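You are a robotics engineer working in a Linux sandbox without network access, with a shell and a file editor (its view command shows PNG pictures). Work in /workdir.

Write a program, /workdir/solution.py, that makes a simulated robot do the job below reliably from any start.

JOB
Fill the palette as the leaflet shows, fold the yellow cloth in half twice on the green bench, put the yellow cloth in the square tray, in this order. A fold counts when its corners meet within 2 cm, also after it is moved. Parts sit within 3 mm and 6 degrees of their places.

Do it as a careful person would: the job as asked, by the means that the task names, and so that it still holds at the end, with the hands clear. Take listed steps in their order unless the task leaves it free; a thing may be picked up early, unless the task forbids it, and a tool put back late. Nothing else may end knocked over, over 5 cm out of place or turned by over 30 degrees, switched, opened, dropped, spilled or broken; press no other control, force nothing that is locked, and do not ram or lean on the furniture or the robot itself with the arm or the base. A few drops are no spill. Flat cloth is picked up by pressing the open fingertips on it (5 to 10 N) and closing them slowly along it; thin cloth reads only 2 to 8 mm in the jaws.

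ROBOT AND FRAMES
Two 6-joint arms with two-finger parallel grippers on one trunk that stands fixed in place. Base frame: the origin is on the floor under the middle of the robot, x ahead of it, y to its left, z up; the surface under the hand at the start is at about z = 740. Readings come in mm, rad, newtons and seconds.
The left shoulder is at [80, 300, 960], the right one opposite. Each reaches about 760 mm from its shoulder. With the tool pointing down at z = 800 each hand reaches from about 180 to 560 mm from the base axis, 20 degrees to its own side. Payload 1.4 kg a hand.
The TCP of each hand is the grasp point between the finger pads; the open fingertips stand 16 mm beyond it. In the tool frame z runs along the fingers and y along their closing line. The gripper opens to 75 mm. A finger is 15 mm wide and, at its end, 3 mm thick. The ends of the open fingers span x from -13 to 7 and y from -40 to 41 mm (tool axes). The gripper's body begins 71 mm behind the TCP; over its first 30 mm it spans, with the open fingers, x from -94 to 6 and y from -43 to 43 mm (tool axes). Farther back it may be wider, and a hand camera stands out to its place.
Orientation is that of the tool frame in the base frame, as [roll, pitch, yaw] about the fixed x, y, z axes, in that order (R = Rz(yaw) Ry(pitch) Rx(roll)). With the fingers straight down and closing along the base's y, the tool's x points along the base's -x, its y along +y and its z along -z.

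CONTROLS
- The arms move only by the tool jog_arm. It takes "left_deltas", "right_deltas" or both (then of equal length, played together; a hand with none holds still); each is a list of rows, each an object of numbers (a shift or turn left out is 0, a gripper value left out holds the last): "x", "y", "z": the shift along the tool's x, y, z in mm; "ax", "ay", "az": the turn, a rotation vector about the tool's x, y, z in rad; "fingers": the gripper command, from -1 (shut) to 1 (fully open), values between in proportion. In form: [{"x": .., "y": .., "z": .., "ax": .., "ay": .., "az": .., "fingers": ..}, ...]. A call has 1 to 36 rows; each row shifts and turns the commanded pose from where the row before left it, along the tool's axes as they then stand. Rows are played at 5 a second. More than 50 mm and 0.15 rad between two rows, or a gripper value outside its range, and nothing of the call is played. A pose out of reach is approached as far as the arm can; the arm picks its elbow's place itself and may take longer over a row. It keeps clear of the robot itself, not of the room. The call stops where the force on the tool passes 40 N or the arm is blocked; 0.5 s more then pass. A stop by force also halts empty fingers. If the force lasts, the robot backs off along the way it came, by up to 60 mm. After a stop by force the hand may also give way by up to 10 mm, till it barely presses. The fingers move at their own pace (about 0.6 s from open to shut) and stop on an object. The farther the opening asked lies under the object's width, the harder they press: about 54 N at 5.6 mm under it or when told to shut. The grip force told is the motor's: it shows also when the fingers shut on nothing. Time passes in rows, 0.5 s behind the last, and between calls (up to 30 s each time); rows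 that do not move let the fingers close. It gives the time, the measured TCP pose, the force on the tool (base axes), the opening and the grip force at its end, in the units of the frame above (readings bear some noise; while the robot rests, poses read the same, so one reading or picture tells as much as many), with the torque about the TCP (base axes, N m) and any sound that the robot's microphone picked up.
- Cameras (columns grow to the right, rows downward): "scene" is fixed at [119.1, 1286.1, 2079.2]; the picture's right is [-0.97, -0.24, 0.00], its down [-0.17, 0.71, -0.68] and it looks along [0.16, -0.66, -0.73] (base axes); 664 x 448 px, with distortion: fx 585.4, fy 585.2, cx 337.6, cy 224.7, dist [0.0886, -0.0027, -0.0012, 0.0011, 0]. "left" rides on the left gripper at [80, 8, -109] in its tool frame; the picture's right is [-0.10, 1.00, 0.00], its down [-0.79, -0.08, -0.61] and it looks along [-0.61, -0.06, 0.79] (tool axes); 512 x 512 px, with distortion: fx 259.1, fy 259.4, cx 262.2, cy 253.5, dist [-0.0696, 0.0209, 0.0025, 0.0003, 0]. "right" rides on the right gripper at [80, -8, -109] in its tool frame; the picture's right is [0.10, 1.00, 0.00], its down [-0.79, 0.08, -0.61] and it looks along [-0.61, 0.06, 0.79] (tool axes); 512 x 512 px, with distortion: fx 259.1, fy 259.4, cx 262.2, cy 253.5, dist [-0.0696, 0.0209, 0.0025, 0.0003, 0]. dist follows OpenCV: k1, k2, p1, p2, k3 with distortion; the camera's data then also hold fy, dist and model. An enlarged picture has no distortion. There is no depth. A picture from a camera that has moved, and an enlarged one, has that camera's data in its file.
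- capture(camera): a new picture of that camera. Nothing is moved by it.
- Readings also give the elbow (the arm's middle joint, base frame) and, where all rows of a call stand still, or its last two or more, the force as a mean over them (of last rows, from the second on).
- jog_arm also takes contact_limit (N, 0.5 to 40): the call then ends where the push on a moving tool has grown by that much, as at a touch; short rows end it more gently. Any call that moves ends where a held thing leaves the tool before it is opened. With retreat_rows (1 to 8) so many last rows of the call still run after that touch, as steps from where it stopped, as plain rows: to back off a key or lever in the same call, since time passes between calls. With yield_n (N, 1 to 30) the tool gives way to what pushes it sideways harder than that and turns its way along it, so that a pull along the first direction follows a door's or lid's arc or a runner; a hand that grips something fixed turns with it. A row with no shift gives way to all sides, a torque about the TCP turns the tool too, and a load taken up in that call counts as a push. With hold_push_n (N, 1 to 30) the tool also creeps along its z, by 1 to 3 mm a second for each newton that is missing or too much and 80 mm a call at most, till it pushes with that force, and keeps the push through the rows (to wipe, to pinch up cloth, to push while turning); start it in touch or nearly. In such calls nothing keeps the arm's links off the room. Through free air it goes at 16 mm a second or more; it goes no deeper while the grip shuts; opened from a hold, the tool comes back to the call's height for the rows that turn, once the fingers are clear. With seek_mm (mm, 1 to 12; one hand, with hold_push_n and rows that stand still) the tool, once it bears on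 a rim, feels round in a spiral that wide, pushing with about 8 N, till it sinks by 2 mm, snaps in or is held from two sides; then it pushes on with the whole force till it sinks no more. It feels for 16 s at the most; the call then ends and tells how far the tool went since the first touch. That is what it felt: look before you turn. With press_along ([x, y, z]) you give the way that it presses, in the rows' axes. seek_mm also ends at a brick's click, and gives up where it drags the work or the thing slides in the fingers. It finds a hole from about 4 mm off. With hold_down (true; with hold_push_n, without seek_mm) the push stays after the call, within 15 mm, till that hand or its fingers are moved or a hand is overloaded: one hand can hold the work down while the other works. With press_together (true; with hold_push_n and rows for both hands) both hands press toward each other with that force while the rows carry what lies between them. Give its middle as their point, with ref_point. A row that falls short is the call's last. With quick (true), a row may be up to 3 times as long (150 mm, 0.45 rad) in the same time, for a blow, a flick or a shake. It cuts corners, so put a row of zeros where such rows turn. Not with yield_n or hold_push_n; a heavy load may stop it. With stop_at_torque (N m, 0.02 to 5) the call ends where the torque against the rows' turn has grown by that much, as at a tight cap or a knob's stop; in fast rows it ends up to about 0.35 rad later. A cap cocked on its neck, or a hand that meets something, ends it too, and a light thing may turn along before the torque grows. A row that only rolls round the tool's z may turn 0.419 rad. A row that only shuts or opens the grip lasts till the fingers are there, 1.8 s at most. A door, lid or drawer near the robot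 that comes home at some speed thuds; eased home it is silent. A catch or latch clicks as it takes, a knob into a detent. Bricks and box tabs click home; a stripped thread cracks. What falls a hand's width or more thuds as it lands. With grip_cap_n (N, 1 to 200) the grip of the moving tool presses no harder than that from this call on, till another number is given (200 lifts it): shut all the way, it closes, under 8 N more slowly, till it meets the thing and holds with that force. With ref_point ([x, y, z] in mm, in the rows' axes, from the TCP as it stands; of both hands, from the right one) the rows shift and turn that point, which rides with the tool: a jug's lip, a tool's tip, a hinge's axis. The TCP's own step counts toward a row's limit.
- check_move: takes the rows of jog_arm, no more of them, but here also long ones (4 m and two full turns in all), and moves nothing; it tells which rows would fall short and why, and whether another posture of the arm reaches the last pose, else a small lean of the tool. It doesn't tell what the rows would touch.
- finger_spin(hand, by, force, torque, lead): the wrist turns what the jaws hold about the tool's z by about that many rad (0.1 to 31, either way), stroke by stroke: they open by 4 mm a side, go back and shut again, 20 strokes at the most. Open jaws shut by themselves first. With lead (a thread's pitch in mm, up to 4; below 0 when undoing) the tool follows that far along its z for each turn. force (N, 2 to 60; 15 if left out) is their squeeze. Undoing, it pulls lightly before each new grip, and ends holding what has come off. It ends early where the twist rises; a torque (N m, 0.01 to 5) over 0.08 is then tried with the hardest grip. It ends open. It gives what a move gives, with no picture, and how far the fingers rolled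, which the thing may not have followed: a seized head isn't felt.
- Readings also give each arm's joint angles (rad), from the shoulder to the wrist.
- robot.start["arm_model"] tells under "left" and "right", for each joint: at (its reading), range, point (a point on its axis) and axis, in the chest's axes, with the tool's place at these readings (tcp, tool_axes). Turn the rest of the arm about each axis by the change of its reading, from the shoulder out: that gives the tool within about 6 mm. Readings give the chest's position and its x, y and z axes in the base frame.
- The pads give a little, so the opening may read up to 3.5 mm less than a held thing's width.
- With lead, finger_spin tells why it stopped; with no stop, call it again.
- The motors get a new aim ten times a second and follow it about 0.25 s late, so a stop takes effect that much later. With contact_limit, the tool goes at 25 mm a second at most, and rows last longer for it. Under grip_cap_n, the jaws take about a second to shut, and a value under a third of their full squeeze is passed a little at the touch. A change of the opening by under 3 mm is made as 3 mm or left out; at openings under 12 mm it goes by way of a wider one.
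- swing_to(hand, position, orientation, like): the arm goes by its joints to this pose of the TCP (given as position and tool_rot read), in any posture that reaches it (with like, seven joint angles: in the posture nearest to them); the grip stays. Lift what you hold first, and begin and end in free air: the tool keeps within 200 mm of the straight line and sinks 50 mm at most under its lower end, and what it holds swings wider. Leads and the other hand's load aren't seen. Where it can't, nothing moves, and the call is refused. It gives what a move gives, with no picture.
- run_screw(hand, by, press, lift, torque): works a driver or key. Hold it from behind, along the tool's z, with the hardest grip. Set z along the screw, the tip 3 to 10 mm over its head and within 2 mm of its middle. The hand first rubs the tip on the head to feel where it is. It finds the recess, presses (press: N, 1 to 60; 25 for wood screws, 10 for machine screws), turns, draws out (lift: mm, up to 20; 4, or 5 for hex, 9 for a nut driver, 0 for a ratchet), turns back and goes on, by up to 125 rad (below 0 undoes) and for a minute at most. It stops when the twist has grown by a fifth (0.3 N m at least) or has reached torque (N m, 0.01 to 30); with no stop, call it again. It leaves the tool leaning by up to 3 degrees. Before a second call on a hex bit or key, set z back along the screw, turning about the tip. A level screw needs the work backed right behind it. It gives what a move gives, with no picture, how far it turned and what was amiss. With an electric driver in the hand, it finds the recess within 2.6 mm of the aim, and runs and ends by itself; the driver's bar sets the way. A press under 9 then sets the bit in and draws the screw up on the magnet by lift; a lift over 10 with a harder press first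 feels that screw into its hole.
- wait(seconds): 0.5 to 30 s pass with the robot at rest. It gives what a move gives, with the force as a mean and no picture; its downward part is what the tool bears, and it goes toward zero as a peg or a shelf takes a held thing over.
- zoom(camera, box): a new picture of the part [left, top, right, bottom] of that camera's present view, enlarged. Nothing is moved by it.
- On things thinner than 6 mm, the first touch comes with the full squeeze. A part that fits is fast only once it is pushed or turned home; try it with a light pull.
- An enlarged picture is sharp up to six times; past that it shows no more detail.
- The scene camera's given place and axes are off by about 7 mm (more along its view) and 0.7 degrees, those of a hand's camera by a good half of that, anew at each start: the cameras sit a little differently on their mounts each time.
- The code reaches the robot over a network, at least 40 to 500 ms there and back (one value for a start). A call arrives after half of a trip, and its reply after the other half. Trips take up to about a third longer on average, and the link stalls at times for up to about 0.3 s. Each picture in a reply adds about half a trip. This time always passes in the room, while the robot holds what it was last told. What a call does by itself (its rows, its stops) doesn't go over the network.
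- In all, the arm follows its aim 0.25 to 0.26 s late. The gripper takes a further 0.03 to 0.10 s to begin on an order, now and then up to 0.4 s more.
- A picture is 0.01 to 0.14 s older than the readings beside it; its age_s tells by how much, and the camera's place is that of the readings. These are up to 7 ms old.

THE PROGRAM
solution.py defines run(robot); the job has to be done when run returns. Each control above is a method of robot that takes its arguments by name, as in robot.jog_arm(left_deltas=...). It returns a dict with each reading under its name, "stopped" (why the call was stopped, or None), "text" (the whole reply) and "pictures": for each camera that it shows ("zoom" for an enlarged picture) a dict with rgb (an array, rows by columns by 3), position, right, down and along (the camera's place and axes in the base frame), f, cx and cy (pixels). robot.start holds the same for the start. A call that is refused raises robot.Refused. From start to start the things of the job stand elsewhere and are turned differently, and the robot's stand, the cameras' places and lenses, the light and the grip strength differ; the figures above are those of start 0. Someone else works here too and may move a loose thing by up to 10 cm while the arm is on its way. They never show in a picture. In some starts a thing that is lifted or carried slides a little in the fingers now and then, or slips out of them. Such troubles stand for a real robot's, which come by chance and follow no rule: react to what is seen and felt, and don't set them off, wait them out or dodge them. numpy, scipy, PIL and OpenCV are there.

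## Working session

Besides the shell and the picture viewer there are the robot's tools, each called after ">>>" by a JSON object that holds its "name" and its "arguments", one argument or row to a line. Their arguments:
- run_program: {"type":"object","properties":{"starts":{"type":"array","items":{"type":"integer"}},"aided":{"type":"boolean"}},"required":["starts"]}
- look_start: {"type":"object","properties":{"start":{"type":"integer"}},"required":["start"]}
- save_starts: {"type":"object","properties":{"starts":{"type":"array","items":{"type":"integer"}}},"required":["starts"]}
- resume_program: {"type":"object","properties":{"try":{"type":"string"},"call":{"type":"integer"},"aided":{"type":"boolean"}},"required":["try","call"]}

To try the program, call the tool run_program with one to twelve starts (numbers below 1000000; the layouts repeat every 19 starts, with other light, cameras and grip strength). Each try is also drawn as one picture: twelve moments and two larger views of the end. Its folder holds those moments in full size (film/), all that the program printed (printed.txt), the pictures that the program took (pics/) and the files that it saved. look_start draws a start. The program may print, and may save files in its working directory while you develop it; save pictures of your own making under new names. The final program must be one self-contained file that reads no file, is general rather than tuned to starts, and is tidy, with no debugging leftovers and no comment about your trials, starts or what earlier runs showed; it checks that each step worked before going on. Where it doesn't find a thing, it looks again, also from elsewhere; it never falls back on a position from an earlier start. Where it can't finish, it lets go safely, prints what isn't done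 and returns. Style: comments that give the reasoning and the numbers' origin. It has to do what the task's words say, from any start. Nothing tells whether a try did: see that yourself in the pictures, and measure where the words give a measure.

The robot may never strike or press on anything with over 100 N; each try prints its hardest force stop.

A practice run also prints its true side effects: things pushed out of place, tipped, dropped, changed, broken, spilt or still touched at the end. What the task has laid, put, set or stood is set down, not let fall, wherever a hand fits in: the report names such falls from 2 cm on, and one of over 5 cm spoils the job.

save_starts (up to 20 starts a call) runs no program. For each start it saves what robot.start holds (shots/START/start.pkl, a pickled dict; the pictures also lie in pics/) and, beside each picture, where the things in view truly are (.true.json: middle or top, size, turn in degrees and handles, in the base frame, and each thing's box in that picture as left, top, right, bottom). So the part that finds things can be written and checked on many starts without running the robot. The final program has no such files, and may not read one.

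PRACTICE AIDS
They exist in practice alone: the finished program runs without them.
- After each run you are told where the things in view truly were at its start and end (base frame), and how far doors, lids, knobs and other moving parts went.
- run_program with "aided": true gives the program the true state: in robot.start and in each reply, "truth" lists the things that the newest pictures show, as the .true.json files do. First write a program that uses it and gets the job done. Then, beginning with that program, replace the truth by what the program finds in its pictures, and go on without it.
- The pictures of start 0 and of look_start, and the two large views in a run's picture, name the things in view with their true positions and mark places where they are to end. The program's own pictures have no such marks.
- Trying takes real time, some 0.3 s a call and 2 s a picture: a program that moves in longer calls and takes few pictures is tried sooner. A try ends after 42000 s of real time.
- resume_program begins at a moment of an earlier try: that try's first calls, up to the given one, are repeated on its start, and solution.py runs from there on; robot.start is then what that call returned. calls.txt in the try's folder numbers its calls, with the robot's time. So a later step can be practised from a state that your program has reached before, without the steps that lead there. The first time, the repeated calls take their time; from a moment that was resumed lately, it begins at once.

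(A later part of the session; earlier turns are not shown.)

```bash
cd /workdir && cat exp/t5.py exp/fake.py mk.sh; cat src/50_tray.py; sed -n '/^def hand_points/,/^def /p;/^def hand_is_clear/,/^def /p;/^def parked/,/^def /p;/^def camera_on/,/^def /p' src/*.py
```

```text
"kinematic dry run of plan v4 with hand-to-hand clearance: t5.py RUN:START[:y[:turn]] ..."
import sys,os,re; sys.path.insert(0,'/workdir/exp'); from fake import *
from scipy.spatial import cKDTree
import itertools
def surf(P,n=7):
    P=np.array(P,float); out=[]
    from scipy.spatial import ConvexHull
    for t in ConvexHull(P).simplices:
        a,b,c=P[t]; m=int(max(np.linalg.norm(a-b),np.linalg.norm(a-c),np.linalg.norm(c-b))/n)+2
        out+=[a+(b-a)*i/m+(c-a)*j/m for i in range(m+1) for j in range(m+1-i)]
    return np.unique(np.round(np.array(out)/4)*4,axis=0)
box=lambda x,y,z:list(itertools.product(x,y,z))
for arg in sys.argv[1:]:
    run_,n,*rest=arg.split(':'); n=int(n)
    os.makedirs(f'/tmp/f/099_start{n}',exist_ok=True); os.chdir(f'/tmp/f/099_start{n}'); os.system('rm -f *')
    G={}; exec(compile(open('/workdir/solution.py').read(),'solution.py','exec'),G); globals().update({k:v for k,v in G.items() if k not in('G','n')})
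    fk=Fake(n,G); rig,pal=setup(fk); fk.rig=rig; LIMIT[:]=[1e5,100,1e5]; Lf,R=rig.arms
    BODY=np.vstack([surf(box((-94,10),(-43,43),(-68,-101))),surf(box((-95,10),(-52,52),(-101,-170))),surf(box((10,100),(-30,30),(-92,-135))),surf(box((-95,5),(-45,45),(-170,-280)))]); FP=np.vstack([surf(f) for f in FINGER])
    worst={}
    def watch():
        P=[apply(a.true_of(fk.T[a.name]),np.vstack([BODY]+[(FP+[0,fk.w[a.name]/2,0])*[1,s,1] for s in (-1,1)])) for a in rig.arms]
        w=norm(apply(fk.T['left'],-WRIST_TO_TCP)-apply(fk.T['right'],-WRIST_TO_TCP))
        d=cKDTree(P[0]).query(P[1],distance_upper_bound=99)[0].min() if w<400 else 99
        if d<int(os.environ.get('SHOW',0)):
            dd,ii=cKDTree(P[0]).query(P[1]); j=dd.argmin(); print('     ',rig.robot.calls,round(d),[(tips_of(a.true_of(fk.T[a.name])).round(),apply(inverse(a.true_of(fk.T[a.name])),p).round()) for a,p in zip(rig.arms,(P[0][ii[j]],P[1][j]))])
        for k,v in (('gap',d),('wrist',w),('x',min(p[p[:,2]<850,0].min(initial=999) for p in P))):
            if v<worst.get(k,(1e9,))[0]: worst[k]=(round(min(v,999)),rig.robot.calls)
    fk.watch=watch
    L=pickle.load(open(f'/workdir/runs/{run_}_start{n}/log.pkl','rb'))
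    def mk(l):
        a=getattr(rig,l['cam']); r,w=a.read,a.width; a.read=l['read']; a.width=l['width']; v=View(l['pic'],a); a.read,a.width=r,w; return v
    txt=open(f'/workdir/runs/{run_}_start{n}/notes.txt').read(); ns=list(map(int,re.findall(r' log (\d+) t',txt))); TRUTH.update(L[ns[0]-1]['truth'])
    F=Folder(rig,pal); B=Bench([mk(l) for l in L[:6]],pal)
    def attempt(name,f):
        t=fk.t; worst.clear()
        try: f(); print('  ',name,'ok',round(fk.t-t),worst)
        except Exception as e:
            print('  ',name,repr(e),[(x.name,x.lineno) for x in traceback.extract_tb(e.__traceback__)][2:])
    G['survey']=lambda *a:B; st=G['slide_tray']
    def st2(r,b,t,g): fk.shut=6; st(r,b,t,g); fk.shut=2; G['find_tray']=lambda v:g
    G['slide_tray']=st2
    attempt('room',F.make_room); print(n,F.place,F.tray_home[:3,3],F.tray[:3,3],round(F.bench.near),round(B.right_end),B.far[np.searchsorted(B.grid.low[1]+np.arange(len(B.far))*3,[-450,-350,-250,-100,0,100])])
    if rest: F.place[1]=float(rest[0])
    turn=float(rest[1]) if len(rest)>1 else 0
    F.cloth=Cloth([mk(l) for l in L[ns[0]-4:ns[0]]])
    def true(C): TRUTH['yellow cloth']=dict(TRUTH['yellow cloth'],own_corners=np.array(C).tolist())
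    sq=lambda m,hx,hy,a=0:np.array([m+rot_z(a)@[x*hx,y*hy,0] for x,y in ((-1,-1),(1,-1),(1,1),(-1,1))])
    G['outermost']=lambda v,p,*a:p
    if not rest:
        attempt('clear',lambda:dev_clear(F))
        fk.poly=np.array([at_height(p,740) for p in F.cloth.grid.place(max(cv2.findContours(F.cloth.mask.astype('u1'),0,2)[0],key=len)[:,0])])
        holds,way=F.pairs()[0]; g=F.grips_for(holds)
        Hold.moved_by=lambda s,v:np.zeros(3)
        attempt('take',lambda:F.take(g,holds)); attempt('lay',lambda:F.lay_out(F.hang(330,120),1))
        fk.poly=sq(F.place-[15,0,0],152,152,.1); true(fk.poly[[3,0,1,2]]+[[0,0,0],[0,0,0],[0,0,9],[0,0,9]])
        def f1():
            F.cloth=see_cloth(rig,F.place); F.cloth.corner_near=lambda p,w:TrueCorner(p,F.place); h=F.near_edge(); F.take(F.grips_for(h),h); print(F.fold_once())
        attempt('fold1',f1)
    fk.poly=sq(at_height([F.hem+77+float(os.environ.get('DX',0)),F.place[1]],740),78,154,turn); true(fk.poly[[3,0,0,3]]); fk.shut=4; G['DEV_BOTH']=lambda:True
    os.system('rm -f notes.txt')
    attempt('fold2',lambda:(see(F,F.place-[70,0,0]),F.fold_again()))
    fk.poly=sq(at_height([F.hem+77,F.place[1]+77],740),78,78,turn); fk.shut=8; true(fk.poly[[3,3,3,3]])
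    os.system('grep -h PLOUGH notes.txt | cut -c1-70')
    if not rest: attempt('pat',lambda:(rig.move(R,above(R),parked(R)),views(F,Lf,stack()),pat(F,Lf,stack())))
    attempt('tray',lambda:(see(F,F.place+[-70,70,0]),F.put_in_tray()))
    attempt('home',lambda:st(rig,B,F.tray,F.tray_home))
"kinematic stand-in for the robot, with a drawn flat cloth; catches crashes and reach problems offline"
import sys,os,pickle,numpy as np,cv2
from scipy.spatial.transform import Rotation
class Refused(Exception): pass
class Fake:
    Refused=Refused
    def __init__(s,n,G):
        s.G=G; s.start=pickle.load(open(f'/workdir/shots/{n}/start.pkl','rb')); s.t=0; s.T={}; s.w={}; s.mount={}; s.poly=None; s.shut=2.0; s.rig=None
        for a in ('left','right'):
            s.T[a]=G['pose'](s.start[a+'_position'],Rotation.from_euler('xyz',s.start[a+'_tool_rot']).as_matrix()); s.w[a]=75.
            s.mount[a]=G['inverse'](s.T[a])@G['camera_pose'](s.start['pictures'][a])
    def reply(s):
        r=dict(time=s.t,stopped=None,text='',pictures={})
        for a in s.T:
            r[a+'_position']=s.T[a][:3,3].round(1).tolist(); r[a+'_tool_rot']=Rotation.from_matrix(s.T[a][:3,:3]).as_euler('xyz').tolist(); r[a+'_gripper_width']=s.w[a]; r[a+'_ft_force']=[0,0,0]
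        return r
    def wait(s,seconds): s.t+=seconds; return s.reply()
    def jog_arm(s,left_deltas=None,right_deltas=None,**k):
        G=s.G
        if left_deltas and right_deltas: assert len(left_deltas)==len(right_deltas)
        for i in range(len(left_deltas or right_deltas)):
            if i and getattr(s,'watch',None): s.watch()
            for a,r in [(a,rows[i]) for a,rows in (('left',left_deltas),('right',right_deltas)) if rows]:
                p=[r.get(c,0) for c in 'xyz']; v=[r.get('a'+c,0) for c in 'xyz']; q=3 if k.get('quick') else 1; assert np.linalg.norm(p)<=50*q and np.linalg.norm(v)<=.15*q
                s.T[a]=s.T[a]@G['pose'](p,G['rot'](v))
                if 'fingers' in r: s.w[a]=max(s.shut,(r['fingers']+1)/2*75)
        s.t+=0.2*len(left_deltas or right_deltas)+.9; return s.reply()
    def capture(s,camera):
        G=s.G; p=dict(s.start['pictures'][camera]); 
        if camera!='scene':
            C=s.T[camera]@s.mount[camera]; p.update(position=C[:3,3],right=C[:3,0],down=C[:3,1],along=C[:3,2])
            arm=getattr(s.rig,camera); img=np.zeros((512,512,3),'u1'); img[:]=np.array([130,150,125])/arm.white_balance
            if s.poly is not None:
                P=np.vstack([np.linspace(a,b,30) for a,b in zip(s.poly,np.roll(s.poly,-1,0))]); loc=G['apply'](G['inverse'](arm.true_of(s.T[camera])@arm.mount),P)
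                cv2.fillPoly(img,[arm.lens.pixels(loc).clip(-3000,3000).round().astype('i4')],[int(x) for x in (np.array([220,180,40])/arm.white_balance).clip(0,255)])
            p['rgb']=img
        s.t+=.3; return dict(pictures={camera:p},stopped=None,text='')
    def zoom(s,camera,box):
        p=s.capture(camera)['pictures'][camera]; return dict(pictures={'zoom':p},stopped=None,text='')
#!/bin/sh
# dev build: sources + dev helpers + experiment
cd /workdir; cat src/[1-8]*.py exp/dev.py exp/cl.py "$@" > solution.py; python3 exp/names.py solution.py


# ------------------------------------------------------------------ the tray

TRAY_HALF, TRAY_WALL = 110.0, 6.0
TRAY_FLOOR, TRAY_TOP = BENCH + 5, BENCH + 30


def find_tray(views):
    """The tray's pose at the height of its floor, turned by less than 45 degrees."""
    def shape(x, y):
        out = np.maximum(abs(x), abs(y)) - TRAY_HALF
        band, around = (out > -18) & (out < 0), (out >= 0) & (out < 18)
        return band / band.sum() - around / around.sum()

    # Upright walls stand where the pictures show wood both at their foot and at their top.
    grid = Bench.grid
    wood, other = np.zeros((2,) + grid.shape)
    for view in views:
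        green, wooden, _ = materials(view)
        wood += view.from_above(wooden, grid, TRAY_TOP)
        other += np.maximum(view.from_above(green, grid, BENCH), view.from_above(green, grid, TRAY_TOP))
    score, T = match_shape(np.clip(wood, 0, 1) * np.clip(1 - other, 0, 1), grid, shape, 185, np.arange(-45, 45, 1.5) * DEG)
    if score < 0.55:
        raise Disturbed("the tray is nowhere to be seen")
    return shifted(T, UP * TRAY_FLOOR)


def slide_tray(rig, bench, tray, goal):
    """Takes the tray by its right wall, and slides it along the bench to another pose: sideways first, then in or out."""
    arm = rig.right
    wall = at_height(apply(tray, [0, TRAY_WALL / 2 - TRAY_HALF, 0]), TRAY_TOP - 14)
    moves = [T @ inverse(tray) for T in (shifted(goal, [tray[0, 3] - goal[0, 3], 0, 0]), goal)]
    ways = [(cost, T) for cost, T in stances(bench, arm, wall, heading(tray[:3, 1]))
            if all(bench.allows(arm, move @ T, BENCH + 25, 0.04) for move in moves)]
    if not ways:
        raise Disturbed("the hand can't get at the tray")
    T = min(ways, key=lambda way: way[0])[1]
    rig.move(arm, above(arm), above(arm, BENCH + 90, T), shifted(T, UP * 30), opening=26)
    rig.settle({arm: shifted(T, UP * 30)}, 2, 2)
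    rig.move(arm, T, step=10)
    rig.fingers([arm], 0)
    held = 2 < arm.width < 10
    if held:
        rig.move(arm, *[move @ T for move in moves], step=15)
    rig.fingers([arm], 22)
    rig.move(arm, shifted(arm.pose, UP * 30), above(arm), step=25)
    if not held:
        raise Disturbed("the jaws didn't close on the tray")
def hand_points(opening):
    """Outermost points of a hand (tool axes): four of the fingertips, then finger roots, camera and wrist motors."""
    tip, root = opening / 2 + 2.5, max(43, opening / 2 + 30)
    return np.array([[x, side * y, z] for x, y, z in
                     [(6, tip, 16), (-4, tip, 16), (10, root, -68), (-94, root, -68), (98, 22, -95), (98, 22, -130),
                      (-95, 45, -170), (5, 45, -170), (-95, 45, -280), (5, 45, -280)] for side in (-1, 1)], float)


class Arm:
    """Kinematics of one arm, and the map between the poses that are read and the true ones."""

    def __init__(self, name, start):
        self.name = name
        self.side = 1 if name == "left" else -1
        self.base = np.array([60.0, 300.0 * self.side, 960.0])
        self.update(start)
        self.aim = self.read                # the commanded pose, in the terms of the readings
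        self.opening = self.width           # the commanded opening
        self.given_mount = inverse(self.read) @ camera_pose(start["pictures"][name])
        self.white_balance = np.ones(3, np.float32)
        self.set_errors(USUAL_ERRORS)
        self.lens = View(start["pictures"][name], self)

    def update(self, reply):
        turn = Rotation.from_euler("xyz", reply[self.name + "_tool_rot"]).as_matrix()
        self.read = pose(reply[self.name + "_position"], turn)
        self.width = reply[self.name + "_gripper_width"]
        self.force = np.array(reply[self.name + "_ft_force"])

    def set_errors(self, errors):
        """Six joint zero errors, three sags, the camera's shift and turn, and the TCP's error amid its work space."""
        self.errors = errors
        middle = self.joints(pose(self.base + [330, 0, -160], hand_down(0)))
        self.offset = errors[15:18] + (self.forward(middle) - self.forward(middle + self.bend(middle)))[:3, 3]
        self.mount = pose(self.given_mount[:3, 3] + errors[9:12], rot(errors[12:15]) @ self.given_mount[:3, :3])

    def bend(self, q):
        """How far the links stand from their motors: a zero error, and a sag that grows with the lever."""
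        upper, fore, hand = np.sin(q[1]), np.sin(q[1] + q[2] - 0.24), np.sin(q[1] + q[2] + q[3])
        levers = [0, upper + 0.6 * fore + 0.2 * hand - 0.8, fore + 0.3 * hand - 0.9, hand, 0, 0]
        return self.errors[:6] + np.r_[0, self.errors[6:9], 0, 0] * levers

    def forward(self, q):
        pitch = np.cumsum(q[1:4])
        wrist = (rot_y(pitch[0]) @ UP * UPPER_ARM + rot_y(pitch[1]) @ FOREARM
                 + rot_y(pitch[2]) @ UP * WRIST + [SHOULDER_OUT, 0, 0])
        R = rot_z(q[0]) @ rot_y(pitch[2]) @ rot_x(q[4]) @ rot_z(q[5])
        return pose(self.base + rot_z(q[0]) @ wrist + R @ WRIST_TO_TCP, R)

    def joints(self, T):
        """The elbow-up joint angles of a pose; too far away, they are those of the straight arm."""
        wrist = T[:3, 3] - T[:3, :3] @ WRIST_TO_TCP - self.base
        yaw = heading(wrist)
        M = rot_z(-yaw) @ T[:3, :3]
        pitch = np.arctan2(M[0, 2], M[2, 2]) % (2 * np.pi)
        out = norm(wrist[:2]) - SHOULDER_OUT - WRIST * np.sin(pitch)
        up = wrist[2] - WRIST * np.cos(pitch)
        fore = norm(FOREARM)
        bow = np.arccos(np.clip((out ** 2 + up ** 2 - UPPER_ARM ** 2 - fore ** 2) / (2 * UPPER_ARM * fore), -1, 1))
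        shoulder = np.arctan2(out, up) - np.arctan2(fore * np.sin(bow), UPPER_ARM + fore * np.cos(bow))
        elbow = bow + np.arctan2(-FOREARM[0], FOREARM[2])
        return np.array([yaw, shoulder, elbow, pitch - shoulder - elbow,
                         -np.arcsin(np.clip(M[1, 2], -1, 1)), np.arctan2(M[1, 0], M[1, 1])])

    def true_of(self, read):
        q = self.joints(read)
        return shifted(self.forward(q + self.bend(q)), self.offset)

    def motors_for(self, T):
        q = self.joints(shifted(T, -self.offset))
        return q - self.bend(q - self.bend(q))

    def read_of(self, T):
        return self.forward(self.motors_for(T))

    def slack(self, T):
        """How far (rad) the nearest joint is from its end at a true pose; below 0 it is out of reach."""
        q = self.joints(shifted(T, -self.offset))
        both = np.array([q, q - self.bend(q)])  # the links have their stops, the motors their ranges
        # Near the straight arm, the elbow turns about three times as fast as the other joints.
        return min((both - JOINT_LOW).min(), (JOINT_HIGH - both).min(), (q[2] - JOINT_LOW[2]) / 3)

    def within_reach(self, T):
        """A waypoint in free air, or the nearest that the joints allow."""
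        if self.slack(T) > 0.02:
            return T
        q = np.clip(self.joints(shifted(T, -self.offset)), JOINT_LOW + 0.12, JOINT_HIGH - 0.12)
        return shifted(self.forward(q), self.offset)

    @property
    def pose(self):
        return self.true_of(self.read)

    @property
    def goal(self):
        """The true pose that the present command stands for."""
        return self.true_of(self.aim)

    def between(self, start, q_end, share):
        """A straight line for the TCP, with the turn of a move by joints, which never winds the wrist up."""
        q_start = self.joints(start)
        by_joints = self.forward(q_start + share * (q_end - q_start))
        straight = pose((1 - share) * start[:3, 3] + share * self.forward(q_end)[:3, 3], by_joints[:3, :3])
        for part in np.linspace(1, 0, 11):
            T = shifted(by_joints, part * (straight[:3, 3] - by_joints[:3, 3]))
            q = self.joints(T)
            if np.all(q > JOINT_LOW) and np.all(q < JOINT_HIGH):
                break
        return T


class Rig:
    """The robot: moves in true poses, and pictures with true camera poses."""

    def __init__(self, robot):
        self.robot = robot
        self.left, self.right = Arm("left", robot.start), Arm("right", robot.start)
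        self.arms = (self.left, self.right)
        self.moved = False

    def other(self, arm):
        return self.right if arm is self.left else self.left

    def take(self, reply):
        for arm in self.arms:
            arm.update(reply)
        return reply

    def wait(self, seconds=0.5):
        self.take(self.robot.wait(seconds=seconds))

    def rest(self):
        """Waits till the hands stand still. Once they were seen to swing, one calm reading may be chance."""
        needed = int(self.moved)
        for _ in range(12):
            if needed == 0:
                break
            before = [arm.read for arm in self.arms]
            self.wait()
            gone = max(norm(arm.read[:3, 3] - T[:3, 3]) for arm, T in zip(self.arms, before))
            needed = needed - 1 if gone < 0.5 else 1 + (gone > 1.5)
        self.moved = False

    def send(self, rows, **options):
        """Plays rows ({arm: list}); gives why they were stopped, or None."""
        self.moved = True
        for first in range(0, len(next(iter(rows.values()))), CALL_ROWS):
            deltas = {arm.name + "_deltas": part[first:first + CALL_ROWS] for arm, part in rows.items()}
            reply = self.take(self.robot.jog_arm(**deltas, **options))
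            if reply["stopped"] or "out of reach" in reply["text"]:
                return reply["stopped"] or "the hand fell short"
        return None

    def play(self, paths, step=ROW_MM, opening=None, loaded=False, **options):
        """Moves the arms together through true poses ({arm: [poses]}), `step` mm a row at most.

        `loaded` tells that the hands are meant to end held back by something.
        """
        aims = {arm: [arm.aim] for arm in paths}
        for ends in zip(*paths.values()):
            if any(arm.slack(T) < 0 for arm, T in zip(paths, ends)):
                raise Disturbed("a pose is out of reach")
            goals = [arm.motors_for(T) for arm, T in zip(paths, ends)]
            count = 1
            while True:
                legs = [[aims[arm][-1]] + [arm.between(aims[arm][-1], q, (i + 1) / count) for i in range(count)]
                        for arm, q in zip(paths, goals)]
                steps = [inverse(a) @ b for leg in legs for a, b in zip(leg, leg[1:])]
                turns = [np.abs(np.diff([arm.joints(T) for T in leg], axis=0)).max() for arm, leg in zip(paths, legs)]
                excess = max(max(norm(d[:3, 3]) / step, norm(rot_vector(d[:3, :3])) / ROW_RAD) for d in steps)
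                excess = max(excess, min(max(turns) / ROW_JOINT, 30 / count)) / (3 if options.get("quick") else 1)
                if excess <= 1:
                    break
                count = int(np.ceil(count * excess))
            for arm, leg in zip(paths, legs):
                aims[arm] += leg[1:]
        rows = {}
        for arm, chain in aims.items():
            if opening is not None:
                arm.opening = opening
            steps = [inverse(a) @ b for a, b in zip(chain, chain[1:])]
            rows[arm] = [row(d[:3, 3], rot_vector(d[:3, :3]), arm.opening) for d in steps]
        stopped = self.send(rows, **options)
        for arm, chain in aims.items():
            # The robot doesn't tell its command, and shifts it at stops and after pressing. In free
            # air the tool rests within 5 mm of it, so the readings draw the belief back.
            miss = inverse(chain[-1]) @ arm.read
            share = 1.0 if stopped else 0.0 if loaded else 1.0 if norm(miss[:3, 3]) > 7 else 0.4
            arm.aim = chain[-1] @ pose(share * miss[:3, 3], rot(share * rot_vector(miss[:3, :3])))
        return stopped

    def move_both(self, paths, **options):
        stopped = self.play(paths, **options)
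        if stopped:
            raise Disturbed(stopped)

    def move(self, arm, *path, **options):
        self.move_both({arm: list(path)}, **options)

    def settle(self, goals, within=1.5, tries=4):
        """Takes out what the joints' friction leaves between the hands and their poses ({arm: pose})."""
        for _ in range(tries):
            off = {arm: [T] for arm, T in goals.items() if norm(T[:3, 3] - arm.pose[:3, 3]) > within}
            if not off:
                return
            for arm in off:
                arm.aim = arm.read
            self.move_both(off)

    def fingers(self, arms, opening, rows=1, **options):
        """Brings the jaws to an opening, evenly over so many rows."""
        steps = {arm: [{"fingers": finger_command(w)} for w in np.linspace(arm.opening, opening, rows + 1)[1:]] for arm in arms}
        for arm in arms:
            arm.opening = opening
        return self.send(steps, **options)

    def look(self, arm, point=None, span=None):
        """A picture of a hand's camera; with a point, enlarged so that it is `span` mm wide there."""
        self.rest()  # a picture is older than the pose that comes with it
        if point is None:
            picture = self.robot.capture(camera=arm.name)["pictures"][arm.name]
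        else:
            local = apply(inverse(arm.pose @ arm.mount), point)
            half = np.clip(span / 2 * arm.lens.focal[0] / norm(local), 43, 255)
            middle = np.clip(arm.lens.pixels(local), half, 512 - half)
            box = [int(v) for v in (*(middle - half), *(middle + half))]
            picture = self.robot.zoom(camera=arm.name, box=box)["pictures"]["zoom"]
        arm.read = camera_pose(picture) @ inverse(arm.given_mount)
        return View(picture, arm)


def finger_command(opening):
def hand_is_clear(arm, T, floor, margin=0.08, opening=JAW):
    """Whether the arm reaches T with all of the hand above `floor` and clear of the robot's chest plate."""
    hand = hand_points(opening)
    x, _, z = apply(T, hand).T
    # The plate reaches to x = 130. Below z = 850 the robot keeps its hands, as it reads them, beyond x = 159.
    if z.min() < floor or np.any((z < 1100) & (x < 140)) or arm.slack(T) < margin:
        return False
    return not np.any((z < 850) & (apply(arm.read_of(T), hand)[:, 0] < 162))


def camera_on(arm, R, target, distance, ray=(0.0, -0.42)):
def camera_on(arm, R, target, distance, ray=(0.0, -0.42)):
    """The TCP pose, turned as R, whose camera has `target` at that distance along a ray (x, y at depth 1)."""
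    return pose(target - R @ apply(arm.mount, unit([*ray, 1]) * distance), R)


def calibration_poses(arm, palette, count):
def parked(arm):
    """A pose out to the arm's own side, where it is in no picture's and no move's way."""
    return pose([230, arm.side * 520, 1000], hand_down(arm.side * 0.6))


def first_sighting(rig):
```

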